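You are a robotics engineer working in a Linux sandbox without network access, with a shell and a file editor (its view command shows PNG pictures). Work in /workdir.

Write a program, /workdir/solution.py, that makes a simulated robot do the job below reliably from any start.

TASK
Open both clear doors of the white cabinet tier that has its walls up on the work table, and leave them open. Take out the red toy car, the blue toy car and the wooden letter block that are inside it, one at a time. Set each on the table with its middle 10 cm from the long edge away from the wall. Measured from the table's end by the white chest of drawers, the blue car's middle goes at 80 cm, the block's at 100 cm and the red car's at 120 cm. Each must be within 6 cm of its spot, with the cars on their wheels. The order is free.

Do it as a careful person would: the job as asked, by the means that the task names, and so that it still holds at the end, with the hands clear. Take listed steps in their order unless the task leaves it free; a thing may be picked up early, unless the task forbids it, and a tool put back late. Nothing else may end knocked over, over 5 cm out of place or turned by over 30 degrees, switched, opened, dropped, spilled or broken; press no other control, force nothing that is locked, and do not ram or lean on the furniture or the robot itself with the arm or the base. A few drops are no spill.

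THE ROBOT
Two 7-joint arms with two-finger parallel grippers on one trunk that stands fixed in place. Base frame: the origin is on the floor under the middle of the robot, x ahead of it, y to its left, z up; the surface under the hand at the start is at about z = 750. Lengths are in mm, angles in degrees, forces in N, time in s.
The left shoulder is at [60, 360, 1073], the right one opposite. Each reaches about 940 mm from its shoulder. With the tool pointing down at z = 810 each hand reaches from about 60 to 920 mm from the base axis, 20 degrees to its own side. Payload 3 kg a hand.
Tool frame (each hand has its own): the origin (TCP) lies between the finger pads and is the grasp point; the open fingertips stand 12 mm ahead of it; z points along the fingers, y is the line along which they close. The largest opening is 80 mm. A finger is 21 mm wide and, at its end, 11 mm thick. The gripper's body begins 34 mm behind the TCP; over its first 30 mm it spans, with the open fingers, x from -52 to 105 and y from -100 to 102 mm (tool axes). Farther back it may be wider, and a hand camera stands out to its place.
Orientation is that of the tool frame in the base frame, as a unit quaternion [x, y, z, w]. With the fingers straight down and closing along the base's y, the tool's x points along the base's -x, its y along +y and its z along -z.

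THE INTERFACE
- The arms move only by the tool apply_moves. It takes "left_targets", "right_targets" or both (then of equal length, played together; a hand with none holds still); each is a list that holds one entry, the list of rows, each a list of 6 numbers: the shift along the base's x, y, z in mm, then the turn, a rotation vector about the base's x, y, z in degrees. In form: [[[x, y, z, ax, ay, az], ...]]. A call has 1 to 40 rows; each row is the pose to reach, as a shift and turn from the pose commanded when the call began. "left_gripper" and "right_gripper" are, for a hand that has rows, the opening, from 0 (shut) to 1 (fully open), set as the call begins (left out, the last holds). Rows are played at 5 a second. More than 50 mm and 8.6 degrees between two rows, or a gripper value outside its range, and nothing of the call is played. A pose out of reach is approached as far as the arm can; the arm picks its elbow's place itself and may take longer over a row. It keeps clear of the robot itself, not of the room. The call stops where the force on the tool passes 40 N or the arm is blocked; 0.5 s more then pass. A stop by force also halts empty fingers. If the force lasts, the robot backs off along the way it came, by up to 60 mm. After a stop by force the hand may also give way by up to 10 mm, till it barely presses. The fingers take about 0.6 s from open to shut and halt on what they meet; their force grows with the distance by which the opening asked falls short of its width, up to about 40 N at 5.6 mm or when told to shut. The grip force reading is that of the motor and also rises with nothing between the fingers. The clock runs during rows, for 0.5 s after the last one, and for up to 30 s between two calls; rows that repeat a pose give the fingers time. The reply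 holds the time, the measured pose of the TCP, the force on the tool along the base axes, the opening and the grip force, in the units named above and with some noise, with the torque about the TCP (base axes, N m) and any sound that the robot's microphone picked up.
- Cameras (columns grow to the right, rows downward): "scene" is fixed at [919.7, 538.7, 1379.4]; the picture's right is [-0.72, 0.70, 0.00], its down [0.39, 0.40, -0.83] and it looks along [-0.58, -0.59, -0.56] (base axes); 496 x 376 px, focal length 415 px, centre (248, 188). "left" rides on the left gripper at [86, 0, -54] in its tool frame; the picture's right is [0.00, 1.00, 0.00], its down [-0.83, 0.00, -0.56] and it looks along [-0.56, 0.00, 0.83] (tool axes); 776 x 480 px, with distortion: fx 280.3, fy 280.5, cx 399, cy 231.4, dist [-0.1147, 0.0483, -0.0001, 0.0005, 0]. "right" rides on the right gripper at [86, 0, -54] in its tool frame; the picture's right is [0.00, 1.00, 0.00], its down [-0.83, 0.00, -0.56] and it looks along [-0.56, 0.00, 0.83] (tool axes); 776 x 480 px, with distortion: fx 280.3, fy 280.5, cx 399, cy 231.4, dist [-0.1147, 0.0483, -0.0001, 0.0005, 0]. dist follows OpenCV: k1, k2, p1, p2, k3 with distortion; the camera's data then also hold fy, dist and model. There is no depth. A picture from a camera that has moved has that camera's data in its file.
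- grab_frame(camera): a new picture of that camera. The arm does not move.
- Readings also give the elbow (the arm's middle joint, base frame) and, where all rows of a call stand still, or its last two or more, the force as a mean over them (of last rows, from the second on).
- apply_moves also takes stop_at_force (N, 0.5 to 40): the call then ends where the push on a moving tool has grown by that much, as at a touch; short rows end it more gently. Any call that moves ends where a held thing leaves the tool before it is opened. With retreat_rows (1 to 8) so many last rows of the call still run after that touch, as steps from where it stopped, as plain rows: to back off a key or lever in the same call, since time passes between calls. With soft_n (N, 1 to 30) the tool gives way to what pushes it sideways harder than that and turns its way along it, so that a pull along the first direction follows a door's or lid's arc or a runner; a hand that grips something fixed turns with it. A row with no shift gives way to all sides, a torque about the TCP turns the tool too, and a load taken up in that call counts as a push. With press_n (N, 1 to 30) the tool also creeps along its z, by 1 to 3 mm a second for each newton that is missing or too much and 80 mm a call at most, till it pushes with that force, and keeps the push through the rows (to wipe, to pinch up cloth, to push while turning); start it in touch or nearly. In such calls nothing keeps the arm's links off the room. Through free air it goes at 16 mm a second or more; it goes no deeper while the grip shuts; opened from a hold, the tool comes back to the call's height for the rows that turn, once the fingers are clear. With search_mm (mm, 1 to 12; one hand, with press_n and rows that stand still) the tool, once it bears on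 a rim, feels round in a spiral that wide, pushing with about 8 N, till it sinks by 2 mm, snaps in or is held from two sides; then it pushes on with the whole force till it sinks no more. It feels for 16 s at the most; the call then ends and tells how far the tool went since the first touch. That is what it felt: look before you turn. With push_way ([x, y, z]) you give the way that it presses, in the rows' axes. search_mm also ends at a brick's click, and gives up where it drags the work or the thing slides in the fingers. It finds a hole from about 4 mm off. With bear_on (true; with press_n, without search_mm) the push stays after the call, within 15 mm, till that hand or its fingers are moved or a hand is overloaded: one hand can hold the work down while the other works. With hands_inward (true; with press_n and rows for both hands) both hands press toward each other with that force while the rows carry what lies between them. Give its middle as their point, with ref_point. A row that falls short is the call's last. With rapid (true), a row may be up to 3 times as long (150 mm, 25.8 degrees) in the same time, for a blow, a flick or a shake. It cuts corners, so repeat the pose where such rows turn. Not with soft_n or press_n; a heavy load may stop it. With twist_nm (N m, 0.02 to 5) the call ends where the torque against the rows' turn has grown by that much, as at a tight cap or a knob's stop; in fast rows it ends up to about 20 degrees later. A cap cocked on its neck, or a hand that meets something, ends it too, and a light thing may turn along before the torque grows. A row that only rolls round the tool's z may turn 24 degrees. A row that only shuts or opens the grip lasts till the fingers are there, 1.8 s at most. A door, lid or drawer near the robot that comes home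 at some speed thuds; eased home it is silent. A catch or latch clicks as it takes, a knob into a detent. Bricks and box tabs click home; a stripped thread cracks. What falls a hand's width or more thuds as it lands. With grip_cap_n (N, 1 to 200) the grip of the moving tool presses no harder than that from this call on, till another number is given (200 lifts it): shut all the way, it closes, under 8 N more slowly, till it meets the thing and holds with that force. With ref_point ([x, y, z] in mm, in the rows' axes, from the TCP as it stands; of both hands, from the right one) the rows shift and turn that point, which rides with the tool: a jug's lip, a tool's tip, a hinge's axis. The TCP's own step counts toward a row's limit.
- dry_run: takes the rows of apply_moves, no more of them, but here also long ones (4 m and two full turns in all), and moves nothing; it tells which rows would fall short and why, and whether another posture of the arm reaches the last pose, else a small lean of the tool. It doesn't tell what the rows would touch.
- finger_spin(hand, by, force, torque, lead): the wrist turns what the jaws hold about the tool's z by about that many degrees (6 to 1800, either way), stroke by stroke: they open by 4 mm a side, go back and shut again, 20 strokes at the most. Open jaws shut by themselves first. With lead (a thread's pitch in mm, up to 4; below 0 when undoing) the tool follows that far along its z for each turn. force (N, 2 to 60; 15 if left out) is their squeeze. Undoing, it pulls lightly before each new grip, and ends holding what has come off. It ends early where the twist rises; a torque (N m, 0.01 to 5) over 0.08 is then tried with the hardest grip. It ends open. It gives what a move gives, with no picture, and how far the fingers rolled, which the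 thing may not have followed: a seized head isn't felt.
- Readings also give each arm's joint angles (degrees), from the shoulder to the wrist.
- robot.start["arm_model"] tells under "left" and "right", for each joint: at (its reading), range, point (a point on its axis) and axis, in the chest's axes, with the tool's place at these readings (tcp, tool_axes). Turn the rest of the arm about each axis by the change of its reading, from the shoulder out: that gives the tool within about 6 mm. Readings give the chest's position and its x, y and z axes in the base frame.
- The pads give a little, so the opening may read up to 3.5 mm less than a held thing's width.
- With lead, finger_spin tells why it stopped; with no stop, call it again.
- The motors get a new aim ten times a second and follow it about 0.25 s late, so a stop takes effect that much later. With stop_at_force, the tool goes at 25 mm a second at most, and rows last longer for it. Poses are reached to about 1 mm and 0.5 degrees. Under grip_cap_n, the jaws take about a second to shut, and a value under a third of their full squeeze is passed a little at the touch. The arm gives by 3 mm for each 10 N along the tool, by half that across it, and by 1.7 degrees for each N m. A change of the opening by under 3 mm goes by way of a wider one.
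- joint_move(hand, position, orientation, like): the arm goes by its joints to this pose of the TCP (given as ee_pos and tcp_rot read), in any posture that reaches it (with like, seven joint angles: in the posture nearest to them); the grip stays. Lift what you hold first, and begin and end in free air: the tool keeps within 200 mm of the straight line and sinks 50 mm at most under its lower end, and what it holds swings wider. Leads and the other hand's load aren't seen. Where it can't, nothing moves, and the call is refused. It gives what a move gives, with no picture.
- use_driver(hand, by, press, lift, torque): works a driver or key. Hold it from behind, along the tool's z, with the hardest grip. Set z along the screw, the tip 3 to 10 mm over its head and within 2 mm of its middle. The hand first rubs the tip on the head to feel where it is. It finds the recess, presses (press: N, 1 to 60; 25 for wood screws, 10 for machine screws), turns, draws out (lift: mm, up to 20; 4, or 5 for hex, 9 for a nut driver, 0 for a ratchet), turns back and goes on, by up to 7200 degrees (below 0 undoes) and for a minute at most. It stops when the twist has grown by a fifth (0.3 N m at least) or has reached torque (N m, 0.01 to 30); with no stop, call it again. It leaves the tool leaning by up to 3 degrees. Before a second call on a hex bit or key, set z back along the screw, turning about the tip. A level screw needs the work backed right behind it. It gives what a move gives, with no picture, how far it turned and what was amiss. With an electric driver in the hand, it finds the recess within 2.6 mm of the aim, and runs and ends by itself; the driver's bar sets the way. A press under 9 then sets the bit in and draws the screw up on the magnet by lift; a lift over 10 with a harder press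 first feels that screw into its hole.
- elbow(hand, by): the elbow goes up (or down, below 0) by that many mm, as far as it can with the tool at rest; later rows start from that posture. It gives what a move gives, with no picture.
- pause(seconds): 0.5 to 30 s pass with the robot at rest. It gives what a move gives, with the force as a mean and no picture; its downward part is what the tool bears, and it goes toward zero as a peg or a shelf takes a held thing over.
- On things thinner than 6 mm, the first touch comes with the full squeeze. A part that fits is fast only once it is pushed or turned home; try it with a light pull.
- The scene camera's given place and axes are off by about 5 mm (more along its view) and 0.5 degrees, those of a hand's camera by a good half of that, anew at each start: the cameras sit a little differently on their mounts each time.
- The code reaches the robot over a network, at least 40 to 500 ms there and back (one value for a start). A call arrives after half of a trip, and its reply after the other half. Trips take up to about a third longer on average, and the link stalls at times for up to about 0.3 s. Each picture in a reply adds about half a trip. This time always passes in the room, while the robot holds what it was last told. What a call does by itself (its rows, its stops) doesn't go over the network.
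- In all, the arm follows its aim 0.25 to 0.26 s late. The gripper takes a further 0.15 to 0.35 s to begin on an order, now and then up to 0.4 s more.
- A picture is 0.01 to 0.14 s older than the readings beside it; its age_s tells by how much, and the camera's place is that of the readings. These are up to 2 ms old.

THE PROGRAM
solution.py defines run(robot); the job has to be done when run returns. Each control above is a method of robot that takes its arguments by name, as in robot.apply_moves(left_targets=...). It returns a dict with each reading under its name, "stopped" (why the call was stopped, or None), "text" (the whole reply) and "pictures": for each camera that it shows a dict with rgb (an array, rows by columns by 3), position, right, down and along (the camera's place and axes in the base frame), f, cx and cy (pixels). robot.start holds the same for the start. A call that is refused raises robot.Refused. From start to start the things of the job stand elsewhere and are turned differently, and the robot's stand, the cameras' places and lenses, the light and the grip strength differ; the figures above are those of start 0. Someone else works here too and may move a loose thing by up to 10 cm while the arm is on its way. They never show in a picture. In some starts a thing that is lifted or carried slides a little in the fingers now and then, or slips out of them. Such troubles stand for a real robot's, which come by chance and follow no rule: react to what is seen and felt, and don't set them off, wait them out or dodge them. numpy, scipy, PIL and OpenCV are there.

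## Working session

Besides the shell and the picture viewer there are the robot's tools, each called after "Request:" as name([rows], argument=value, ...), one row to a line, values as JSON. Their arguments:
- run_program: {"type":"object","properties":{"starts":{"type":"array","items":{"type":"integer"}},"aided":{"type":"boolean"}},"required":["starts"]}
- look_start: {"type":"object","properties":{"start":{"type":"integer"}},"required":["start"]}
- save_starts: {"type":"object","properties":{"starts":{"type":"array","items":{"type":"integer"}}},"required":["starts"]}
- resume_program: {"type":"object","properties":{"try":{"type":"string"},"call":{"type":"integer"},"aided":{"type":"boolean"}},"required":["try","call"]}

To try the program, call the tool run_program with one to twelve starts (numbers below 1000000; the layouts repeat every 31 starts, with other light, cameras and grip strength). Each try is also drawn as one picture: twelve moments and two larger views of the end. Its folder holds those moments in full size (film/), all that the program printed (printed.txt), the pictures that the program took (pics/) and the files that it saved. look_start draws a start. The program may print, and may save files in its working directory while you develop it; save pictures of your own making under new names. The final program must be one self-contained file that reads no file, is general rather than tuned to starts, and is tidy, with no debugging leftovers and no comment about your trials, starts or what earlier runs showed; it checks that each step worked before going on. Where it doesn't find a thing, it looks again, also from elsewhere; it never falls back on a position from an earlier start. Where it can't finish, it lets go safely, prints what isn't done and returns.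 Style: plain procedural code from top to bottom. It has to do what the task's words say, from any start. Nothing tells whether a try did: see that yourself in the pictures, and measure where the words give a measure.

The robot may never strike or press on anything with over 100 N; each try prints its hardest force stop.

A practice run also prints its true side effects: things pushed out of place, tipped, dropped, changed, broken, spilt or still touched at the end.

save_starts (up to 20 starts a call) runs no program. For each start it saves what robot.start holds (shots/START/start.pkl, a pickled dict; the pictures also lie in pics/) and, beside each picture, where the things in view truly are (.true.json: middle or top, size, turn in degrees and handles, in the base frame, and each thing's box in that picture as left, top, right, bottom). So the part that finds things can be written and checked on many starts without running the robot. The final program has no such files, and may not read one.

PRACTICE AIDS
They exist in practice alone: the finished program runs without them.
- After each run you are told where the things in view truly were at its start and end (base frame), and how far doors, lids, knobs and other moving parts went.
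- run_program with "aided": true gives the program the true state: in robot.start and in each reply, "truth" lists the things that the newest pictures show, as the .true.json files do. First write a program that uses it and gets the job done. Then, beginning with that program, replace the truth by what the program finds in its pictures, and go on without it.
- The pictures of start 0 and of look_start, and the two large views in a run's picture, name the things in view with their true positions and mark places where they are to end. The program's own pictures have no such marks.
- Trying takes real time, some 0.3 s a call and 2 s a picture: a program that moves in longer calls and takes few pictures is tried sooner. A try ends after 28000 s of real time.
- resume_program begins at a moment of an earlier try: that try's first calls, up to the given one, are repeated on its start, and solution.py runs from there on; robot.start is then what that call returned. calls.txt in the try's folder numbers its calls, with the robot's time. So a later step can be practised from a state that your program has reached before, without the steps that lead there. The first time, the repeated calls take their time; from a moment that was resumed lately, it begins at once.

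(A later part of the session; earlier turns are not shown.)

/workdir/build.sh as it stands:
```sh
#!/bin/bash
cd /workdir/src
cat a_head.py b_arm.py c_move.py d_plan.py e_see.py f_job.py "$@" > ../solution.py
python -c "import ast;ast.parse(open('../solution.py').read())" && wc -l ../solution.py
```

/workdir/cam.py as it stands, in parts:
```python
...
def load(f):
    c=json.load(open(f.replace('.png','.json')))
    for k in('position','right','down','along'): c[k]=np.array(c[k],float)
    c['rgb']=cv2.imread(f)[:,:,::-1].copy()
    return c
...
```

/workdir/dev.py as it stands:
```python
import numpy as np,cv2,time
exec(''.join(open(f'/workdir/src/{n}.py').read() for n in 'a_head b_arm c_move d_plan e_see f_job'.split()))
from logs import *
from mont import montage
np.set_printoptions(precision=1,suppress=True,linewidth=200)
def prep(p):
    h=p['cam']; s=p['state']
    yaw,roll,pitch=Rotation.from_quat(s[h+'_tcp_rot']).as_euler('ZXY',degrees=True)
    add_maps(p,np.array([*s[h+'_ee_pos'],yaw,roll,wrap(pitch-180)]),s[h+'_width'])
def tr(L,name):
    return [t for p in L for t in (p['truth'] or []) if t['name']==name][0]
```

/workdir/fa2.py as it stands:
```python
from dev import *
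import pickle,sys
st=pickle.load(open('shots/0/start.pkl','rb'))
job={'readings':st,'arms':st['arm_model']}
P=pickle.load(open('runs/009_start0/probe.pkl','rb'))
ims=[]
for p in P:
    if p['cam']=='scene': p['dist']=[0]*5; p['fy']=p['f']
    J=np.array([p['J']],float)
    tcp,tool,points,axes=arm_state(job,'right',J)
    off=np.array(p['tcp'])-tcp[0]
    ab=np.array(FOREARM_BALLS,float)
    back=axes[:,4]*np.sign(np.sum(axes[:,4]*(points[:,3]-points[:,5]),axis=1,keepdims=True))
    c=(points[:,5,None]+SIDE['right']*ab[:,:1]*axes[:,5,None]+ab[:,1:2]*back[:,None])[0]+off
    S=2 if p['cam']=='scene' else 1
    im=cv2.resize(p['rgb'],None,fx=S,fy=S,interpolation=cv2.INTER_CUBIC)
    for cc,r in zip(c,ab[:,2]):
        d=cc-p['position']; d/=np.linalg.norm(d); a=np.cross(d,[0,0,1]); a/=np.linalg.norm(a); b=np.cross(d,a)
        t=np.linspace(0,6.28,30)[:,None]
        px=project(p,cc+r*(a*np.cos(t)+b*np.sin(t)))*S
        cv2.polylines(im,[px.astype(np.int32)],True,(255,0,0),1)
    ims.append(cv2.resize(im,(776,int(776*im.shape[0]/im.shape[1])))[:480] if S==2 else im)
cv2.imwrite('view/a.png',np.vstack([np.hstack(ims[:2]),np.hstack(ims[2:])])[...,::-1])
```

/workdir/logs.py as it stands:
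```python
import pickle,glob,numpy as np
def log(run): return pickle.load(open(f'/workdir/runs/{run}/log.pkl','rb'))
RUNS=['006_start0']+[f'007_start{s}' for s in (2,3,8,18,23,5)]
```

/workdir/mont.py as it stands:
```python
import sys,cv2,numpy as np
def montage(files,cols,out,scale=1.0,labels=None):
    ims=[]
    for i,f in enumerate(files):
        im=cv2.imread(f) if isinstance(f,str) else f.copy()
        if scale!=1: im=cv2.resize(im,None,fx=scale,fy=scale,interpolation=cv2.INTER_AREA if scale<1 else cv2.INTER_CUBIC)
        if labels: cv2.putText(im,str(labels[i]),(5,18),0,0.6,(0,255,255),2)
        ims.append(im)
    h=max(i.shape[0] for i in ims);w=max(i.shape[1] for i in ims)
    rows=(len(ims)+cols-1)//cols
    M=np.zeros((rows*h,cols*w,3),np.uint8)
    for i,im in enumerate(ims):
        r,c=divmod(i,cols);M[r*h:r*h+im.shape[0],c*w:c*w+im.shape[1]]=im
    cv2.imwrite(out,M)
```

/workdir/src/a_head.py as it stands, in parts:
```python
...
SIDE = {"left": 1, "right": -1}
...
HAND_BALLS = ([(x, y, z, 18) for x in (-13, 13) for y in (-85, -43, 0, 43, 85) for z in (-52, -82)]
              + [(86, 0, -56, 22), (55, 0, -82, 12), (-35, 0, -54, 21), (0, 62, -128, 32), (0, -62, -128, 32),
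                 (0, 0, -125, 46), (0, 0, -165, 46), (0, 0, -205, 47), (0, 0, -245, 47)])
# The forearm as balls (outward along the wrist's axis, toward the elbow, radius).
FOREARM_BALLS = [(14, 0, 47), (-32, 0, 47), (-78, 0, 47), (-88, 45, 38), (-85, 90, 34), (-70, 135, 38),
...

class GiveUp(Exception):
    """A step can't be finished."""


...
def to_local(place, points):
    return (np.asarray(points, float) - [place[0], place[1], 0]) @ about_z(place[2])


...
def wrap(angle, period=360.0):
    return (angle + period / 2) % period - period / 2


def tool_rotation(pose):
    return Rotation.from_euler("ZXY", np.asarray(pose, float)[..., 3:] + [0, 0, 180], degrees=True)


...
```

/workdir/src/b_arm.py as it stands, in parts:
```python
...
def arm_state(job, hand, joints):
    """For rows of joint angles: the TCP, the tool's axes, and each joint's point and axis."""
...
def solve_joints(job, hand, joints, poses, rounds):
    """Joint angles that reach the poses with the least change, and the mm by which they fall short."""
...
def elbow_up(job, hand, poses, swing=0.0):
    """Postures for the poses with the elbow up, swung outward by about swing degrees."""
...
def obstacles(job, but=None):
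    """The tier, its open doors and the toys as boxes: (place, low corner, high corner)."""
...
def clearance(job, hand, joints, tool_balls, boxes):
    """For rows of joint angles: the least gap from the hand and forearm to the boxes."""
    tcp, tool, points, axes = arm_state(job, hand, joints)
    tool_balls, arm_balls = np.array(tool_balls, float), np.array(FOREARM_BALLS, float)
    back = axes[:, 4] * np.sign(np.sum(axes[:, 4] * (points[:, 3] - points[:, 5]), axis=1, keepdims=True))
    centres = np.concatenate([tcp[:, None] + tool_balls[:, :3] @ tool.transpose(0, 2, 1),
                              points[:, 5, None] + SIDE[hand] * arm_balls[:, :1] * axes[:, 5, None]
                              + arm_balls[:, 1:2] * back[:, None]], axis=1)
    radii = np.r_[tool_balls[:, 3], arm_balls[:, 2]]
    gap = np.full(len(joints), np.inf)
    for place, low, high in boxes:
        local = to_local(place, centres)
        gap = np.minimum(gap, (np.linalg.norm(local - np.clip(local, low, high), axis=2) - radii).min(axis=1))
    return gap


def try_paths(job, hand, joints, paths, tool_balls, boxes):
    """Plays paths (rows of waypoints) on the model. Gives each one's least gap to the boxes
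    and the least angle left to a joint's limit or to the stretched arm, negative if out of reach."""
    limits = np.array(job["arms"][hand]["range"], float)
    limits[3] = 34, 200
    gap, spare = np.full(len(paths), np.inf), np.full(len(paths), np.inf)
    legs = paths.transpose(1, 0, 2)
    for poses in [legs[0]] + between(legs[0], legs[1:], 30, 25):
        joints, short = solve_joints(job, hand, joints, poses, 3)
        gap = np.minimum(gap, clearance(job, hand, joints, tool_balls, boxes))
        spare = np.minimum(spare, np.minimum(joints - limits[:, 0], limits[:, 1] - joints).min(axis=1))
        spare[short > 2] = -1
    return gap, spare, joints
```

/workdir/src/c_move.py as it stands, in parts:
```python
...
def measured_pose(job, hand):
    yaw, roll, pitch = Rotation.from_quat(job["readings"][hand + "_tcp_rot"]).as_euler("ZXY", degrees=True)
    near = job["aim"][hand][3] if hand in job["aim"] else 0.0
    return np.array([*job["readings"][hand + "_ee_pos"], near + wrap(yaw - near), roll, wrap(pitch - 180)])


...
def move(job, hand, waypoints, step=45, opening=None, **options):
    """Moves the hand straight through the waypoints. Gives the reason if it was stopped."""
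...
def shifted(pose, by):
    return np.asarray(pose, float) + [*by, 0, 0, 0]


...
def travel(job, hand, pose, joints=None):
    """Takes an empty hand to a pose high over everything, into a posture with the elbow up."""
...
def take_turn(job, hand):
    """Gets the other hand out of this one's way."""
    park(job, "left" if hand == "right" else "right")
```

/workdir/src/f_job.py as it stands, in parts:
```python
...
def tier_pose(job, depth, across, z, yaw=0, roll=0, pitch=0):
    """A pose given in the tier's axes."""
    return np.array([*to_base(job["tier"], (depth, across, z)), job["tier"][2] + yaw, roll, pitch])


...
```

View /workdir/view/a.png

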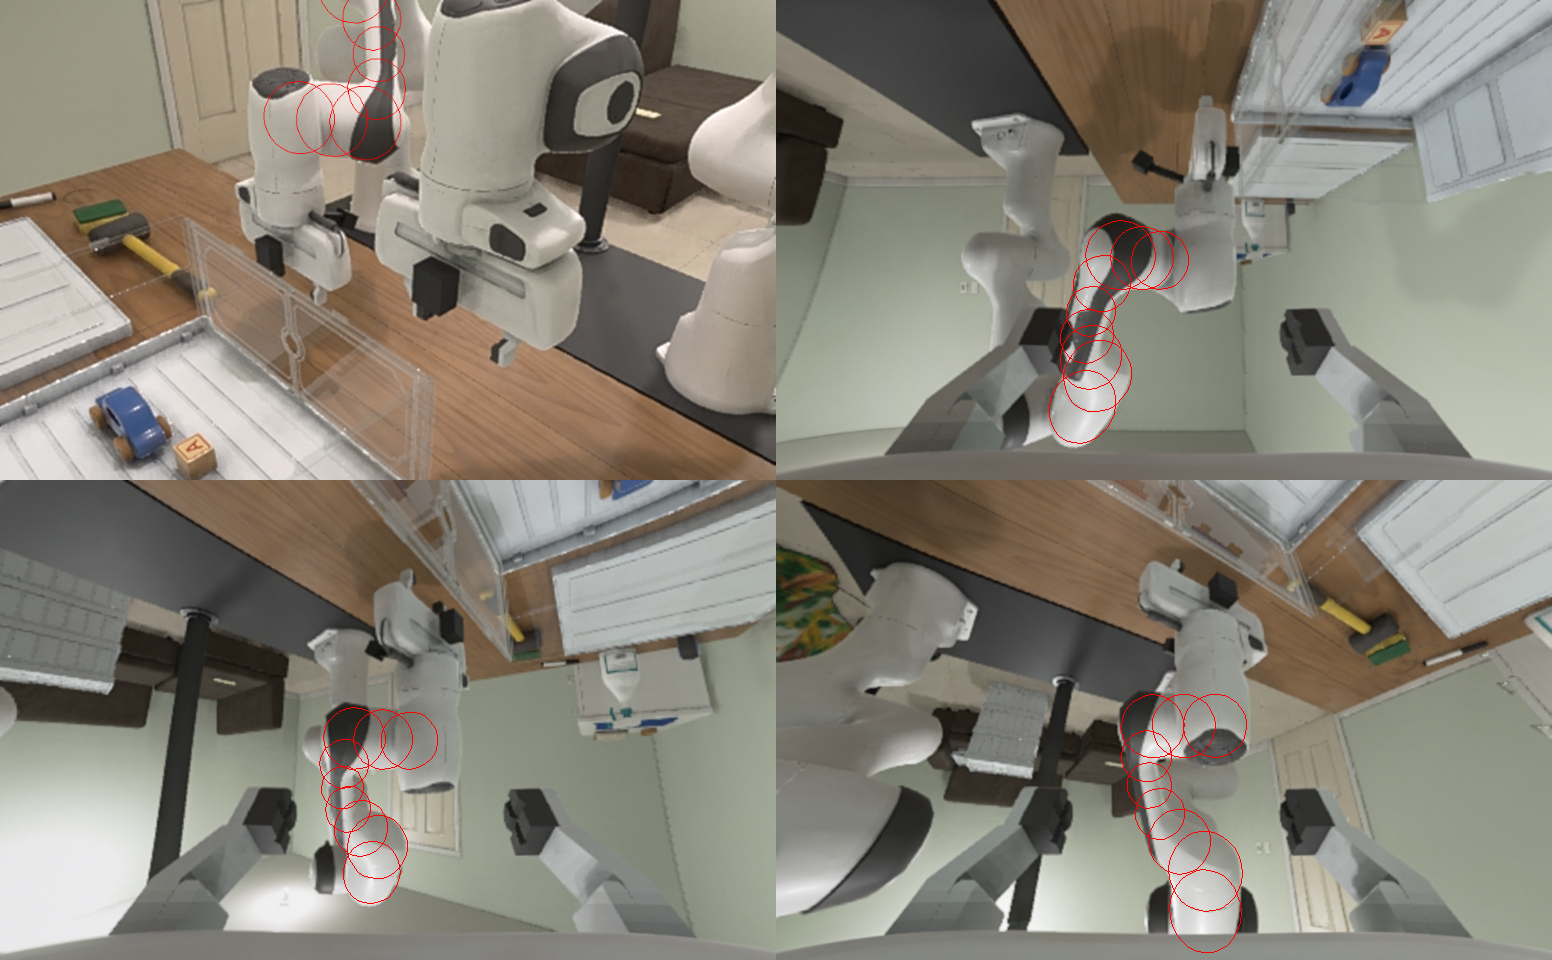

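```bash
cd /workdir && cp -r src src_bak_008 && python - <<'E'
import re
p='src/a_head.py'; s=open(p).read()
a=s.index("# The forearm as balls"); b=s.index("class GiveUp")
s=s[:a]+'''# The forearm as balls (outward along the wrist's axis, toward the elbow, across both, radius).
FOREARM_BALLS = ([(-108, 32 * np.cos(turn), 32 * np.sin(turn), 23) for turn in np.arange(8) * np.pi / 4]
                 + [(14, 0, 0, 47), (-32, 0, 0, 50), (-70, 0, 0, 54), (-84, 50, 0, 48), (-76, 95, 0, 46),
                    (-58, 140, 0, 48), (-30, 185, 0, 54), (0, 230, 0, 58), (0, 300, 0, 58)])


'''+s[b:]
open(p,'w').write(s)
p='src/b_arm.py'; s=open(p).read()
a=s.index("    centres = np.concatenate"); b=s.index("    gap = np.full(len(joints), np.inf)")
s=s[:a]+'''    forearm = np.stack([SIDE[hand] * axes[:, 5], back, np.cross(axes[:, 5], back)], axis=1)
    centres = np.concatenate([tcp[:, None] + tool_balls[:, :3] @ tool.transpose(0, 2, 1),
                              points[:, 5, None] + arm_balls[:, :3] @ forearm], axis=1)
    radii = np.r_[tool_balls[:, 3], arm_balls[:, 3]]
'''+s[b:]
s=s.replace('''    """Plays paths (rows of waypoints) on the model. Gives each one's least gap to the boxes
    and the least angle left to a joint's limit or to the stretched arm, negative if out of reach."""''','''    """Plays paths (rows of waypoints) on the model. Gives each one's least gap to the boxes and the least
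    angle left to a joint's limit, a stretched elbow or a straight wrist, which is negative if out of reach."""''')
s=s.replace("    limits[3] = 34, 200\n","    limits[3, 0], limits[5, 0] = 34, 12\n")
s=s.replace("    return gap, spare, joints\n","    return gap, spare\n")
open(p,'w').write(s)
E
cat > fa.py <<'E'
from dev import *
import pickle
st=pickle.load(open('shots/0/start.pkl','rb'))
for hand,J,tcp0,tier in (('right',[24,57,-1,69,-9,58,-57.],(750,-93,800),(581,32,-5.)),('left',[24,54,-2,76,-10,54,-62],(740,108,799),(557,0,0)),('left',[23,50,-2,84,1,45,-70],(725,94,793),(557,0,0)),('left',[46,61,-28,74,44,52,-91],(726,17,783),(579,32,-5))):
    job={'readings':st,'arms':st['arm_model'],'tier':np.array(tier,float),'toys':{}}
    J=np.array([J],float)
    tcp,tool,points,axes=arm_state(job,hand,J)
    y,r,p=Rotation.from_matrix(tool[0]).as_euler('ZXY',degrees=True)
    J2,_=solve_joints(job,hand,J,np.array([[*tcp0,y,r,wrap(p-180)]]),5)
    print(hand,clearance(job,hand,J2,[(0,0,0,1)],obstacles(job)))
E
python fa.py; grep -h "plan_fetch" runs/008_*/dev.txt | cut -c1-250; grep -h "see_table" runs/008_*/dev.txt; python - <<'E'
import json,glob
seen={}
for s in range(31):
    T={}
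    for f in glob.glob(f'/workdir/shots/{s}/**/*.true.json',recursive=True):
        d=json.load(open(f)); d=d if isinstance(d,list) else d.get('things',d)
        for t in d: T.setdefault(t['name'],t)
    print(s,T.get('base tier door frame',{}).get('centre'),T.get('work table front strip',{}).get('top'),T.get('letter block',{}).get('centre'))
E
```

```text
right [3.6]
left [9.5]
left [-2.1]
left [12.6]
    > plan_fetch ('red car', 'left', array([733.2, 109.4, 797.4, -90.3,   0. ,  10. ]), 23, array([ 29.,  12.,  -1., 101.,  -9.,  71., -59.]), array([282.7, 205.6, 784.4, -90.1,   0. ,  10. ])) 0.7s
    > plan_fetch ('red car', 'left', array([721.6,  96. , 796. , -90.9,   0. ,   0. ]), 21, array([ 26.,   9.,   0., 106.,  -0.,  65., -65.]), array([282.7, 205.6, 783. , -90.1,   0. ,   0. ])) 0.5s
    > plan_fetch ('red car', 'left', array([716.3, 104.6, 797.4,  87.7,   0. ,  10. ]), 21, array([ 21.,   7.,   1., 111.,  11.,  60., 105.]), array([282.7, 205.6, 784.4,  89.9,   0. ,  10. ])) 0.9s
    > plan_fetch ('blue car', 'right', array([ 733.1, -110.3,  797.4,   90. ,    0. ,   10. ]), 24, array([ 29.,  12.,  -1., 102.,  -9.,  71., -59.]), array([ 282. , -194.4,  784.4,   89.9,    0. ,   10. ])) 0.4s
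    > plan_fetch ('blue car', 'right', array([747.5, -93.2, 797.4,  85.6,   0. ,  10. ]), 22, array([ 30.,  18.,  -1.,  94.,  -8.,  75., -53.]), array([ 282. , -194.4,  784.4,   89.9,    0. ,   10. ])) 0.7s
    > plan_fetch ('block', 'left', array([729.6,  18.2, 784. , -93.8,   0. , -10. ]), 16, array([ 65.,  21., -44.,  97.,  26.,  66., -81.]), array([ 282.3,    5.6,  771. , -180.1,    0. ,  -10. ])) 0.8s
    > plan_fetch ('red car', 'right', array([765.1,  19.9, 801.1, -90.4,   0. ,  20. ]), 33, array([ 62.,  22., -40.,  97.,  37.,  62.,  99.]), array([278.7, 157.1, 788.1, -90. ,   0. ,  20. ])) 0.8s
    > plan_fetch ('red car', 'right', array([829.8, -25.6, 801.9, -89.7,  10. ,  20. ]), 17, array([ 23.,   9.,   3., 111.,  19.,  43., 102.]), array([278.7, 157.1, 788.9,  90. ,   0. ,  20. ])) 1.9s
    > plan_fetch ('blue car', 'right', array([ 761.4, -200.2,  796. ,  -89.1,    0. ,    0. ]), 32, array([ 16.,   7.,  -0., 108.,   0.,  64., 105.]), array([ 278.8, -242.9,  783. ,  -90. ,    0. ,    0. ])) 0.4s
    > plan_fetch ('block', 'right', array([733.8, -88.8, 784. ,  -1.9,   0. ,  10. ]), 44, array([24., 20.,  0., 89.,  4., 80., 25.]), array([278.8, -42.9, 771. ,   0. ,   0. ,  10. ])) 0.8s
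    > plan_fetch ('red car', 'left', array([786.5, 109.1, 797.4, -89.5,   0. ,  10. ]), 21, array([ 27.,  21.,  -1.,  88.,  -9.,  75., -61.]), array([335.4, 204.8, 784.4, -90.4,   0. ,  10. ])) 1.0s
    > plan_fetch ('red car', 'left', array([787.9,  98.3, 796. , -80.2,   0. ,   0. ]), 27, array([ 24.,  18.,   0.,  93.,  -0.,  68., -57.]), array([335.4, 204.8, 783. , -90.4,   0. ,   0. ])) 0.6s
    > plan_fetch ('red car', 'left', array([792.4, 100.3, 796. , -77.4,   0. ,   0. ]), 26, array([ 23.,  18.,  -0.,  94.,   0.,  68., -54.]), array([335.4, 204.8, 783. , -90.4,   0. ,   0. ])) 0.6s
    > plan_fetch ('blue car', 'right', array([ 787.8, -107.1,  797.4,   91.3,    0. ,   10. ]), 20, array([ 27.,  21.,  -1.,  88.,  -9.,  75., -62.]), array([ 332.7, -195.2,  784.4,   89.6,    0. ,   10. ])) 1.2s
    > plan_fetch ('block', 'right', array([760. ,   0.2, 784. ,  91.2,   0. , -10. ]), 16, array([ 61.,  29., -41.,  86.,  30.,  70., -78.]), array([334.1,   4.8, 771. , 179.6,   0. , -10. ])) 1.1s
    > plan_fetch ('block', 'left', array([556. , -14.9, 771. ,   0. ,   0. , -10. ]), 26, array([ 44.,  -1.,  -1., 121.,  -9.,  53.,  48.]), array([334.1,   4.8, 771. ,  -0.4,   0. , -10. ])) 0.6s
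    > see_table [ 180.5 -994.2   -0.1] 0.2s
    > see_table [  178.9 -1042.9     0. ] 0.2s
    > see_table [ 227.4 -994.5   -0.4] 0.2s
    > see_table [ 182.9 -984.9    0.3] 0.2s
0 [559.0, 0.0, 846.0] [305.0, 0.0, 750.0] [710.0, 0.0, 781.0]
1 [558.0, 0.0, 846.0] [305.0, 0.0, 750.0] [709.0, 0.0, 781.0]
2 [615.0, 0.0, 846.0] [355.0, 0.0, 750.0] [766.0, 0.0, 781.0]
3 [584.0, -35.0, 846.0] [305.0, 0.0, 750.0] [735.0, -35.0, 781.0]
4 [561.0, -50.0, 846.0] [305.0, -50.0, 750.0] [712.0, -50.0, 781.0]
5 [584.0, -42.0, 846.0] [305.0, 0.0, 750.0] [735.0, -42.0, 781.0]
6 [584.0, -47.0, 846.0] [305.0, 0.0, 750.0] [735.0, -47.0, 781.0]
7 [584.0, -22.0, 846.0] [305.0, 0.0, 750.0] [735.0, -22.0, 781.0]
8 [584.0, -25.0, 846.0] [305.0, 0.0, 750.0] [735.0, -25.0, 781.0]
9 [584.0, -26.0, 846.0] [305.0, -50.0, 750.0] [735.0, -26.0, 781.0]
10 [584.0, -33.0, 846.0] [305.0, 0.0, 750.0] [735.0, -33.0, 781.0]
11 [608.0, 0.0, 846.0] [305.0, 0.0, 750.0] [759.0, 0.0, 781.0]
12 [597.0, 0.0, 846.0] [305.0, 0.0, 750.0] [748.0, 0.0, 781.0]
13 [584.0, -43.0, 846.0] [305.0, 0.0, 750.0] [735.0, -43.0, 781.0]
14 [608.0, 0.0, 846.0] [355.0, 0.0, 750.0] [759.0, 0.0, 781.0]
15 [561.0, 0.0, 846.0] [305.0, 0.0, 750.0] [712.0, 0.0, 781.0]
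16 [563.0, -50.0, 846.0] [305.0, -50.0, 750.0] [714.0, -50.0, 781.0]
17 [604.0, 0.0, 846.0] [355.0, 0.0, 750.0] [755.0, 0.0, 781.0]
18 [584.0, -89.0, 846.0] [305.0, -50.0, 750.0] [735.0, -89.0, 781.0]
19 [584.0, -49.0, 846.0] [305.0, 0.0, 750.0] [735.0, -49.0, 781.0]
20 [584.0, 19.0, 846.0] [305.0, 0.0, 750.0] [735.0, 19.0, 781.0]
21 [584.0, -36.0, 846.0] [305.0, 0.0, 750.0] [735.0, -36.0, 781.0]
22 [584.0, -94.0, 846.0] [305.0, -50.0, 750.0] [735.0, -94.0, 781.0]
23 [634.0, 16.0, 846.0] [355.0, 0.0, 750.0] [785.0, 16.0, 781.0]
24 [584.0, -40.0, 846.0] [305.0, 0.0, 750.0] [735.0, -40.0, 781.0]
25 [584.0, -30.0, 846.0] [305.0, 0.0, 750.0] [735.0, -30.0, 781.0]
26 [584.0, -36.0, 846.0] [305.0, 0.0, 750.0] [735.0, -36.0, 781.0]
27 [584.0, -94.0, 846.0] [305.0, -50.0, 750.0] [735.0, -94.0, 781.0]
28 [634.0, 16.0, 846.0] [355.0, 0.0, 750.0] [785.0, 16.0, 781.0]
29 [584.0, -40.0, 846.0] [305.0, 0.0, 750.0] [735.0, -40.0, 781.0]
30 [584.0, -30.0, 846.0] [305.0, 0.0, 750.0] [735.0, -30.0, 781.0]
```

```bash
cd /workdir && cat > fa.py <<'E'
from dev import *
import pickle
st=pickle.load(open('shots/0/start.pkl','rb'))
for hand,J,tcp0,tier in (('right',[24,57,-1,69,-9,58,-57.],(750,-93,800),(581,32,-5.)),('left',[24,54,-2,76,-10,54,-62],(740,108,799),(557,0,0)),('left',[23,50,-2,84,1,45,-70],(725,94,793),(557,0,0)),('left',[46,61,-28,74,44,52,-91],(726,17,783),(579,32,-5))):
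    job={'readings':st,'arms':st['arm_model'],'tier':np.array(tier,float),'toys':{}}
    J=np.array([J],float)
    tcp,tool,points,axes=arm_state(job,hand,J)
    y,r,p=Rotation.from_matrix(tool[0]).as_euler('ZXY',degrees=True)
    J2,_=solve_joints(job,hand,J,np.array([[*tcp0,y,r,wrap(p-180)]]),5)
    tcp,tool,points,axes=arm_state(job,hand,J2)
    ab=np.array(FOREARM_BALLS,float)
    back=axes[:,4]*np.sign(np.sum(axes[:,4]*(points[:,3]-points[:,5]),axis=1,keepdims=True))
    fore=np.stack([SIDE[hand]*axes[:,5],back,np.cross(axes[:,5],back)],axis=1)
    c=(points[:,5,None]+ab[:,:3]@fore)[0]
    print(hand,(y,r,wrap(p-180)),'wrist',to_local(job['tier'],points[0,5]))
    G=np.array([np.linalg.norm(to_local(pl,c)-np.clip(to_local(pl,c),lo,hi),axis=1)-ab[:,3] for pl,lo,hi in obstacles(job)])
    for i in np.argsort(G.min(0))[:5]: print('  ',ab[i],to_local(job['tier'],c[i]),G[:,i].argmin(),G[:,i].min().round(1))
E
python fa.py; grep -h "leant" runs/00[4-8]*/dev.txt runs/00[4-8]*/printed.txt | cut -c1-200; sed -n '70,100p' runs/008_start0/dev.txt | grep -n "^7[345] \|^5[89] "
```

```text
right (np.float64(85.53542097721463), np.float64(-0.7506495982125286), np.float64(9.191301996118852)) wrist [ 102.6 -124.4 1011. ]
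   [-108.   -0.  -32.   23.] [ 29.2 -49.1 970.6] 0 3.6
   [-108.    22.6  -22.6   23. ] [ 17.4 -53.3 991.7] 0 9.5
   [-84.  50.   0.  48.] [  21.3  -73.4 1029.4] 1 14.6
   [-70.   0.   0.  54.] [  64.3  -66.7 1001.1] 1 16.7
   [-108.   -22.6  -22.6   23. ] [ 49.4 -36.8 964.3] 0 22.5
left (np.float64(-90.96560886766304), np.float64(0.3227345963249217), np.float64(10.313959057238549)) wrist [ 104.   112.5 1009.6]
   [-108.   -0.  -32.   23.] [ 35.9  32.9 968.2] 0 9.5
   [-108.    22.6  -22.6   23. ] [ 24.5  35.2 989.8] 0 11.6
   [-70.   0.   0.  54.] [ 70.5  52.2 998.3] 0 21.7
   [-84.  50.   0.  48.] [  28.1   53.9 1028.2] 0 22.5
   [-108.   -22.6  -22.6   23. ] [ 56.8  22.7 960.7] 0 29.8
left (np.float64(-91.02466662803566), np.float64(1.2493679674647), np.float64(0.40475415178377716)) wrist [ 81.7 125.  998.4]
   [-108.   -0.  -32.   23.] [ 21.   33.2 974.3] 0 -2.1
   [-70.   0.   0.  54.] [ 55.9  59.9 997.4] 0 8.8
   [-108.    22.6  -22.6   23. ] [ 12.2  36.3 996.9] 0 12.9
   [-108.   -22.6  -22.6   23. ] [ 42.   25.  964.8] 0 15.1
   [-32.   0.   0.  50.] [ 69.9  95.2 997.9] 2 21.2
left (np.float64(-94.45576488639796), np.float64(-0.01418386604805569), np.float64(-10.158250572187058)) wrist [ 59.6  31.4 987.2]
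   [14.  0.  0. 47.] [ 59.1  45.2 984.7] 0 12.6
   [-32.   0.   0.  50.] [ 60.6  -0.1 992.8] 0 14.5
   [-70.   0.   0.  54.] [ 61.9 -37.5 999.5] 0 15.0
   [-108.   -0.  -32.   23.] [ 43.7 -80.  981.3] 1 18.8
   [-108.    22.6  -22.6   23. ] [  31.5  -76.7 1002.3] 1 20.1
114 272.5 a r [750 -93 800] F [0 1 1] w 70.0 J [ 24  57  -1  69  -9  58 -57] the right forearm leant on something, up to 12 N
115 274.5 a r [750 -94 799] F [0 0 3] w 37.7 J [ 24  57  -1  70  -9  58 -57] the right forearm leant on something, up to 10 N
116 276.1 a r [752 -87 862] F [ 0  0 -2] w 37.7 J [ 24  52  -1  69  -9  64 -58] the right forearm leant on something, up to 5 N
1:59 143.4 a l [740 108 799] F [0 0 0] w 37.7 J [ 24  54  -2  76 -10  54 -62]
22:73 176.6 a l [725  94 793] F [0 0 1] w 69.9 J [ 23  50  -2  84   1  45 -70]
23:74 178.7 a l [726  94 793] F [0 0 0] w 37.9 J [ 23  51  -2  84   1  45 -70]
24:75 180.2 a l [724  98 856] F [ 0  0 -1] w 37.9 J [ 23  44  -2  86   1  50 -70]
```

```bash
cd /workdir && cat > src/dev_probe.py <<'E'

def run(robot):
    import pickle
    job = {"robot": robot, "readings": dict(robot.start), "arms": None, "aim": {},
           "table": None, "tier": None, "toys": {}, "open": [], "holding": None}
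    print([k for k in robot.start])
    job['readings'].update(robot.pause(seconds=0.5))
    job['arms']=robot.start.get('arm_model') or pickle.load(open('/workdir/shots/0/start.pkl','rb'))['arm_model']
    for hand in SIDE:
        job["aim"][hand] = measured_pose(job, hand)
    out=[]
    def shot(cam):
        r=robot.grab_frame(camera=cam)
        p=dict(r["pictures"][cam]); p['J']=job['readings']['right_joint angles']; p['tcp']=job['readings']['right_ee_pos']; p['cam']=cam; p['truth']=r.get('truth'); out.append(p)
    shot('scene')
    for pose in ((590,190,1070,-90,0,-35),(450,120,1070,-45,0,-35),(700,190,1070,-120,0,-30)):
        travel(job,'left',pose)
        print(job['aim']['left'], [l for l in job['readings']['text'].split('\n') if 'leant' in l])
        shot('left')
    pickle.dump(out,open('probe.pkl','wb'))
E
./build.sh dev_probe.py
```

```text
850 ../solution.py
```

Request:
resume_program(try="008_start0", call=114, aided=true)

```text
start 0: the program ran to its end; ended at 276 s after 8 calls; force stops 0; side effects: base front is still touched; picture: runs/010_start0/film.png
truly, at the start (base frame, mm): base tier left door middle [559.0, 109.0, 871.0], turned to 0.0 degrees (shut 0.0, open 150.0); base tier right door middle [559.0, -109.0, 871.0], turned to 0.0 degrees (shut 0.0, open 150.0); toy car middle [740.0, 110.0, 794.0], turned -90.0 degrees; work table front strip top [305.0, 0.0, 750.0], turned -90.0 degrees; toy car middle [740.0, -110.0, 794.0], turned -90.0 degrees; letter block middle [710.0, 0.0, 781.0], turned -90.0 degrees; base tier right snap bead middle [760.0, -233.0, 967.0], slid to 0.0 (shut 0.0, open 4.0); base tier right side panel middle [760.0, -235.0, 872.0], turned to 90.0 degrees (shut 0.0, open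 90.0); base tier left snap bead middle [760.0, 233.0, 967.0], slid to 0.0 (shut 0.0, open 4.0); base tier front snap bead middle [561.0, 0.0, 967.0], slid to 0.0 (shut 0.0, open 4.0); base tier left side panel middle [760.0, 235.0, 872.0], turned to 90.0 degrees (shut 0.0, open 90.0); base tier door frame middle [559.0, 0.0, 846.0], turned to 90.0 degrees (shut 0.0, open 90.0); next tier right door middle [587.0, 461.0, 768.0], turned to -0.0 degrees (shut 0.0, open 150.0); next tier right side panel middle [685.0, 428.0, 779.0], turned to -0.0 degrees (shut 0.0, open 90.0); rubber mallet middle [515.0, -470.0, 779.0], turned -86.0 degrees; next tier door frame middle [562.0, 570.0, 768.0], turned to -0.0 degrees (shut 0.0, open 90.0)
truly, at the end (base frame, mm): base tier left door middle [575.0, 354.0, 871.0], turned to 150.0 degrees (shut 0.0, open 150.0); base tier right door middle [476.0, -229.0, 871.0], turned to 136.4 degrees (shut 0.0, open 150.0); toy car middle [283.0, 196.0, 781.0], turned -90.0 degrees; work table front strip top [305.0, 0.0, 750.0], turned -90.0 degrees; toy car middle [751.0, -87.0, 794.0], turned -97.0 degrees; letter block middle [736.0, 26.0, 781.0], turned -98.0 degrees; base tier middle [785.0, 20.0, 769.0], turned -98.0 degrees; base tier right side panel middle [753.0, -213.0, 872.0], turned to 90.0 degrees (shut 0.0, open 90.0); base tier left snap bead middle [816.0, 251.0, 967.0], slid to 0.0 (shut 0.0, open 4.0); base tier door frame middle [585.0, 47.0, 846.0], turned to 90.0 degrees (shut 0.0, open 90.0); base tier left side panel middle [816.0, 253.0, 872.0], turned to 90.0 degrees (shut 0.0, open 90.0); base tier back panel middle [984.0, -7.0, 866.0], turned to 90.0 degrees (shut 0.0, open 90.0); base tier back snap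 bead middle [981.0, -7.0, 967.0], slid to 0.0 (shut 0.0, open 4.0); next tier right side panel middle [685.0, 428.0, 779.0], turned to -0.0 degrees (shut 0.0, open 90.0); next tier right door middle [587.0, 461.0, 768.0], turned to -0.0 degrees (shut 0.0, open 150.0)
truly, parts that move: base tier left door turns from 0 (shut) to 150 (open) degrees: 0 at the start, 0 to 150 on the way, 150 at the end; base tier right door turns from 0 (shut) to 150 (open) degrees: 0 at the start, 0 to 136.4 on the way, 136.4 at the end; base tier right snap bead slides from 0 (shut) to 4 (open) mm: 0 at the start, 0 to 0 on the way, 0 at the end; base tier right side panel turns from 0 (shut) to 90 (open) degrees: 90 at the start, 90 to 90 on the way, 90 at the end; base tier left snap bead slides from 0 (shut) to 4 (open) mm: 0 at the start, 0 to 0 on the way, 0 at the end; base tier front snap bead slides from 0 (shut) to 4 (open) mm: 0 at the start, 0 to 0.1 on the way, 0 at the end; base tier left side panel turns from 0 (shut) to 90 (open) degrees: 90 at the start, 90 to 90 on the way, 90 at the end; base tier door frame turns from 0 (shut) to 90 (open) degrees: 90 at the start, 89.9 to 90 on the way, 90 at the end
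['stopped', 'text', 'time_s', 'left_ee_pos', 'left_tcp_rot', 'left_ft_force', 'left_torque', 'left_width', 'left_grip_force', 'left_joint angles', 'left_elbow', 'right_ee_pos', 'right_tcp_rot', 'right_ft_force', 'right_torque', 'right_width', 'right_grip_force', 'right_joint angles', 'right_elbow', "right joints allow a turn about the tool's z of", 'the right forearm leant on something, up to 19 N', 'chest position', 'chest axes', 'truth', 'pictures', 'arm_model']
[ 590.  190. 1070.  -90.    0.  -35.] ['the right forearm leant on something, up to 21 N']
[ 450.  120. 1070.  -45.    0.  -35.] ['the right forearm leant on something, up to 18 N']
[ 700.  190. 1070. -120.    0.  -30.] ['the right forearm leant on something, up to 15 N']
```

```bash
cd /workdir && sed -i "s#009_start0#010_start0#; s#ab\[:,:1\]\*axes\[:,5,None\]+ab\[:,1:2\]\*back\[:,None\]#ab[:,:1]*axes[:,5,None]+ab[:,1:2]*back[:,None]+ab[:,2:3]*np.cross(axes[:,5],back)[:,None]#; s#zip(c,ab\[:,2\])#zip(c[8:],ab[8:,3])#" fa2.py && python fa2.py
```

```text
(no output)
```

View /workdir/view/a.png

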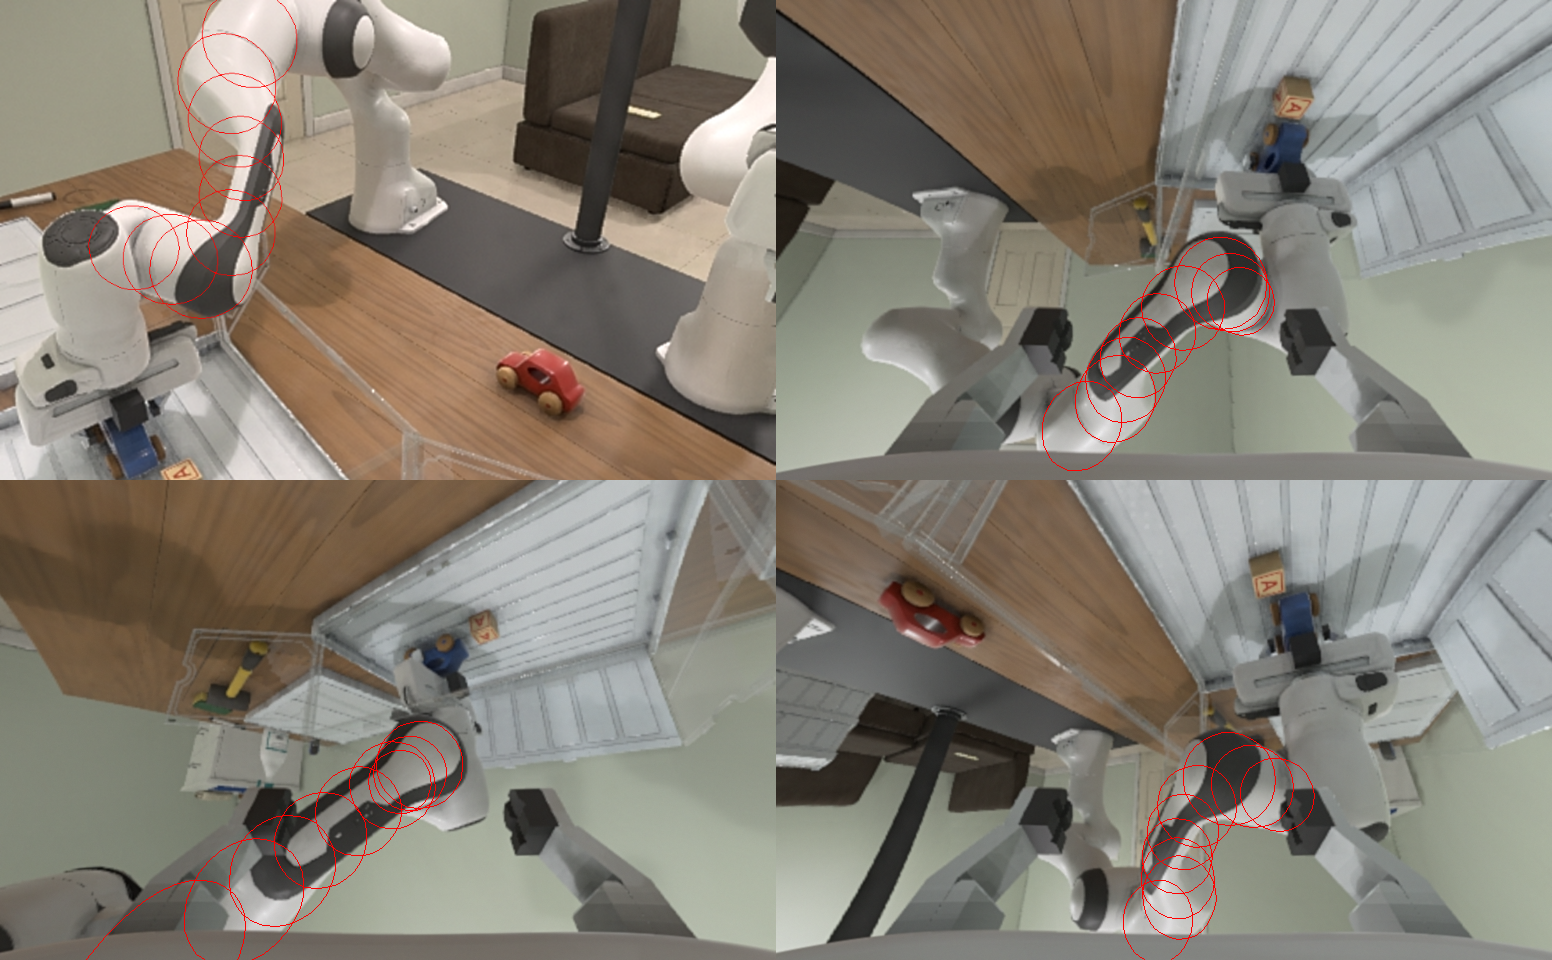

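```bash
cd /workdir && cat > src/dev_probe.py <<'E'

def run(robot):
    import pickle
    job = {"robot": robot, "readings": dict(robot.start), "arms": robot.start["arm_model"], "aim": {},
           "table": None, "tier": None, "toys": {}, "open": [], "holding": None}
    for hand in SIDE:
        job["aim"][hand] = measured_pose(job, hand)
    out=[]
    def tier(hand):
        T={t['name']:t for t in robot.grab_frame(camera=hand)['truth']}
        if 'base tier door frame' in T and 'letter block' in T:
            job['tier']=np.array([*T['base tier door frame']['centre'][:2],T['letter block']['yaw']+90])
    for hand,side in SIDE.items():
        for uw,tilt in itertools.product((-30,20,50,75),(-15,0,15)):
            take_turn(job,hand)
            if job['tier'] is None or 1:
                travel(job,hand,(520,side*100,1075,0,0,0)); tier(hand)
            # find the pose that puts the wrist at depth uw
            pose=tier_pose(job,uw+180,side*40,1075,side*25*-1,side*tilt,-35)
            for _ in range(3):
                low=shifted(pose,(0,0,-170)); J=elbow_up(job,hand,low[None]); w=to_local(job['tier'],arm_state(job,hand,J)[2][0,5])
                pose=shifted(pose,(uw-w[0],side*130-w[1],0))
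            travel(job,hand,pose)
            for z in np.arange(1000,850,-1.):
                p=pose.copy(); p[2]=z
                J=solve_joints(job,hand,np.array([job['readings'][hand+'_joint angles']]),p[None],8)[0]
                if clearance(job,hand,J,[(0,0,0,1)],obstacles(job))[0]<16: break
            move(job,hand,[p])
            hit=None
            for k in range(22):
                st=move(job,hand,[shifted(job['aim'][hand],(0,0,-2))])
                msg=[l for l in job['readings']['text'].split('\n') if 'leant' in l or 'touch' in l]
                if msg or st or np.linalg.norm(job['readings'][hand+'_ft_force'])>4: hit=(msg,st,job['readings'][hand+'_ft_force']); break
            m=measured_pose(job,hand)
            J=solve_joints(job,hand,np.array([job['readings'][hand+'_joint angles']]),m[None],8)[0]
            print(hand,uw,tilt,round(m[2]),round(clearance(job,hand,J,[(0,0,0,1)],obstacles(job))[0],1),round(clearance(job,hand,J,HAND_BALLS,obstacles(job))[0],1),job['tier'],hit and hit[0])
            out.append((hand,J,job['tier'].copy(),hit))
            move(job,hand,[pose])
    pickle.dump(out,open('probe.pkl','wb'))
E
./build.sh dev_probe.py; python - <<'E'
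exec(open('/workdir/dev.py').read().split('from logs')[0])
R=tool_rotation(np.array((560,120,1330,0,0,-35),float)); print(R.apply([0,0,1]).round(2),R.apply([86,0,-54]).round())
E
```

```text
869 ../solution.py
[ 0.57  0.   -0.82] [-101.    0.   -5.]
```

```bash
cd /workdir && sed -i 's/1075,side\*25\*-1,side\*tilt,-35)/1075,-side*203,side*tilt,35)/' src/dev_probe.py && ./build.sh dev_probe.py
```

```text
869 ../solution.py
```

Request:
run_program(starts=[0], aided=true)

```text
start 0: the program ran to its end; ended at 589 s after 317 calls; force stops 1, the hardest at 41 N; side effects: none; picture: runs/011_start0/film.png
truly, at the start (base frame, mm): base tier left door middle [559.0, 109.0, 871.0], turned to 0.0 degrees (shut 0.0, open 150.0); base tier right door middle [559.0, -109.0, 871.0], turned to 0.0 degrees (shut 0.0, open 150.0); toy car middle [740.0, 110.0, 794.0], turned -90.0 degrees; work table front strip top [305.0, 0.0, 750.0], turned -90.0 degrees; toy car middle [740.0, -110.0, 794.0], turned -90.0 degrees; letter block middle [710.0, 0.0, 781.0], turned -90.0 degrees; base tier right snap bead middle [760.0, -233.0, 967.0], slid to 0.0 (shut 0.0, open 4.0); base tier right side panel middle [760.0, -235.0, 872.0], turned to 90.0 degrees (shut 0.0, open 90.0); base tier left snap bead middle [760.0, 233.0, 967.0], slid to 0.0 (shut 0.0, open 4.0); base tier front snap bead middle [561.0, 0.0, 967.0], slid to 0.0 (shut 0.0, open 4.0); base tier left side panel middle [760.0, 235.0, 872.0], turned to 90.0 degrees (shut 0.0, open 90.0); base tier door frame middle [559.0, 0.0, 846.0], turned to 90.0 degrees (shut 0.0, open 90.0); next tier right door middle [587.0, 461.0, 768.0], turned to -0.0 degrees (shut 0.0, open 150.0);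 next tier right side panel middle [685.0, 428.0, 779.0], turned to -0.0 degrees (shut 0.0, open 90.0); rubber mallet middle [515.0, -470.0, 779.0], turned -86.0 degrees; next tier door frame middle [562.0, 570.0, 768.0], turned to -0.0 degrees (shut 0.0, open 90.0)
truly, at the end (base frame, mm): base tier left door middle [521.0, 105.0, 871.0], turned to 0.0 degrees (shut 0.0, open 150.0); base tier right door middle [523.0, -113.0, 871.0], turned to 0.0 degrees (shut 0.0, open 150.0); toy car middle [705.0, 108.0, 794.0], turned -90.0 degrees; work table front strip top [305.0, 0.0, 750.0], turned -90.0 degrees; toy car middle [706.0, -113.0, 794.0], turned -90.0 degrees; letter block middle [675.0, -3.0, 781.0], turned -89.0 degrees; base tier back snap bead middle [921.0, -1.0, 967.0], slid to 0.0 (shut 0.0, open 4.0); base tier right snap bead middle [725.0, -236.0, 967.0], slid to 0.0 (shut 0.0, open 4.0); base tier back panel middle [924.0, -1.0, 866.0], turned to 89.9 degrees (shut 0.0, open 90.0); base tier right side panel middle [725.0, -238.0, 872.0], turned to 90.0 degrees (shut 0.0, open 90.0); base tier front snap bead middle [524.0, -4.0, 967.0], slid to 0.0 (shut 0.0, open 4.0); base tier left snap bead middle [721.0, 231.0, 967.0], slid to 0.0 (shut 0.0, open 4.0); base tier middle [723.0, -3.0, 769.0], turned -90.0 degrees; base tier door frame middle [522.0, -4.0, 846.0], turned to 90.0 degrees (shut 0.0, open 90.0); base tier left side panel middle [721.0, 232.0, 872.0], turned to 90.0 degrees (shut 0.0, open 90.0); next tier door frame middle [562.0, 570.0, 768.0], turned to -0.0 degrees (shut 0.0, open 90.0)
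truly, parts that move: base tier left door turns from 0 (shut) to 150 (open) degrees: 0 at the start, 0 to 0 on the way, 0 at the end; base tier right door turns from 0 (shut) to 150 (open) degrees: 0 at the start, 0 to 0 on the way, 0 at the end; base tier right snap bead slides from 0 (shut) to 4 (open) mm: 0 at the start, 0 to 0 on the way, 0 at the end; base tier right side panel turns from 0 (shut) to 90 (open) degrees: 90 at the start, 90 to 90 on the way, 90 at the end; base tier left snap bead slides from 0 (shut) to 4 (open) mm: 0 at the start, 0 to 0 on the way, 0 at the end; base tier front snap bead slides from 0 (shut) to 4 (open) mm: 0 at the start, 0 to 0.9 on the way, 0 at the end; base tier left side panel turns from 0 (shut) to 90 (open) degrees: 90 at the start, 90 to 90 on the way, 90 at the end; base tier door frame turns from 0 (shut) to 90 (open) degrees: 90 at the start, 84.5 to 90 on the way, 90 at the end
left -30 -15 876 9.2 -18.4 [559.   0.   0.] ['the left forearm leant on something, up to 6 N']
left -30 0 900 8.7 8.7 [539.  -2.   0.] ['the left wrist leant on something, up to 10 N']
left -30 15 889 5.6 5.6 [539.  -2.   0.] ['the left wrist leant on something, up to 27 N']
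left 20 -15 910 -7.8 -7.8 [539.  -2.   0.] ['the left forearm leant on something, up to 5 N']
left 20 0 905 -4.3 -4.3 [539.  -2.   0.] ['the left forearm leant on something, up to 8 N']
left 20 15 899 9.4 9.4 [539.  -2.   0.] ['the left wrist leant on something, up to 8 N']
left 50 -15 934 -6.8 -6.8 [538.  -2.   0.] ['the left forearm leant on something, up to 5 N']
left 50 0 904 -2.3 -2.3 [538.  -2.   0.] ['the left forearm leant on something, up to 9 N']
left 50 15 871 0.7 0.7 [538.  -2.   0.] ['the left forearm leant on something, up to 5 N']
left 75 -15 937 0.1 0.1 [538.  -2.   0.] ['the left forearm leant on something, up to 8 N']
left 75 0 895 3.7 3.7 [538.  -2.   0.] ['the left forearm leant on something, up to 5 N']
left 75 15 835 1.7 1.7 [538.  -2.   0.] ['the left forearm leant on something, up to 5 N']
right -30 -15 918 40.8 1.2 [537.  -2.   0.] []
right -30 0 901 10.9 10.9 [525.  -4.   1.] ['the right wrist leant on something, up to 6 N']
right -30 15 906 14.5 14.5 [525.  -4.   1.] ['the right wrist leant on something, up to 8 N']
right 20 -15 908 -7.2 -7.2 [525.  -4.   1.] ['the right forearm leant on something, up to 5 N']
right 20 0 905 -3.2 -3.2 [525.  -4.   1.] ['the right forearm leant on something, up to 9 N']
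right 20 15 899 8.9 8.9 [525.  -4.   1.] ['the right wrist leant on something, up to 14 N']
right 50 -15 933 -7.0 -7.0 [524.  -4.   1.] ['the right forearm leant on something, up to 6 N']
right 50 0 901 -1.8 -1.8 [524.  -4.   1.] ['the right forearm leant on something, up to 4 N']
right 50 15 868 -1.0 -1.0 [524.  -4.   1.] ['the right forearm leant on something, up to 6 N']
right 75 -15 936 0.5 0.5 [524.  -4.   1.] ['the right forearm leant on something, up to 8 N']
right 75 0 891 3.3 3.3 [524.  -4.   1.] ['the right forearm leant on something, up to 6 N']
right 75 15 828 0.3 0.3 [524.  -4.   1.] ['the right forearm leant on something, up to 10 N']
```

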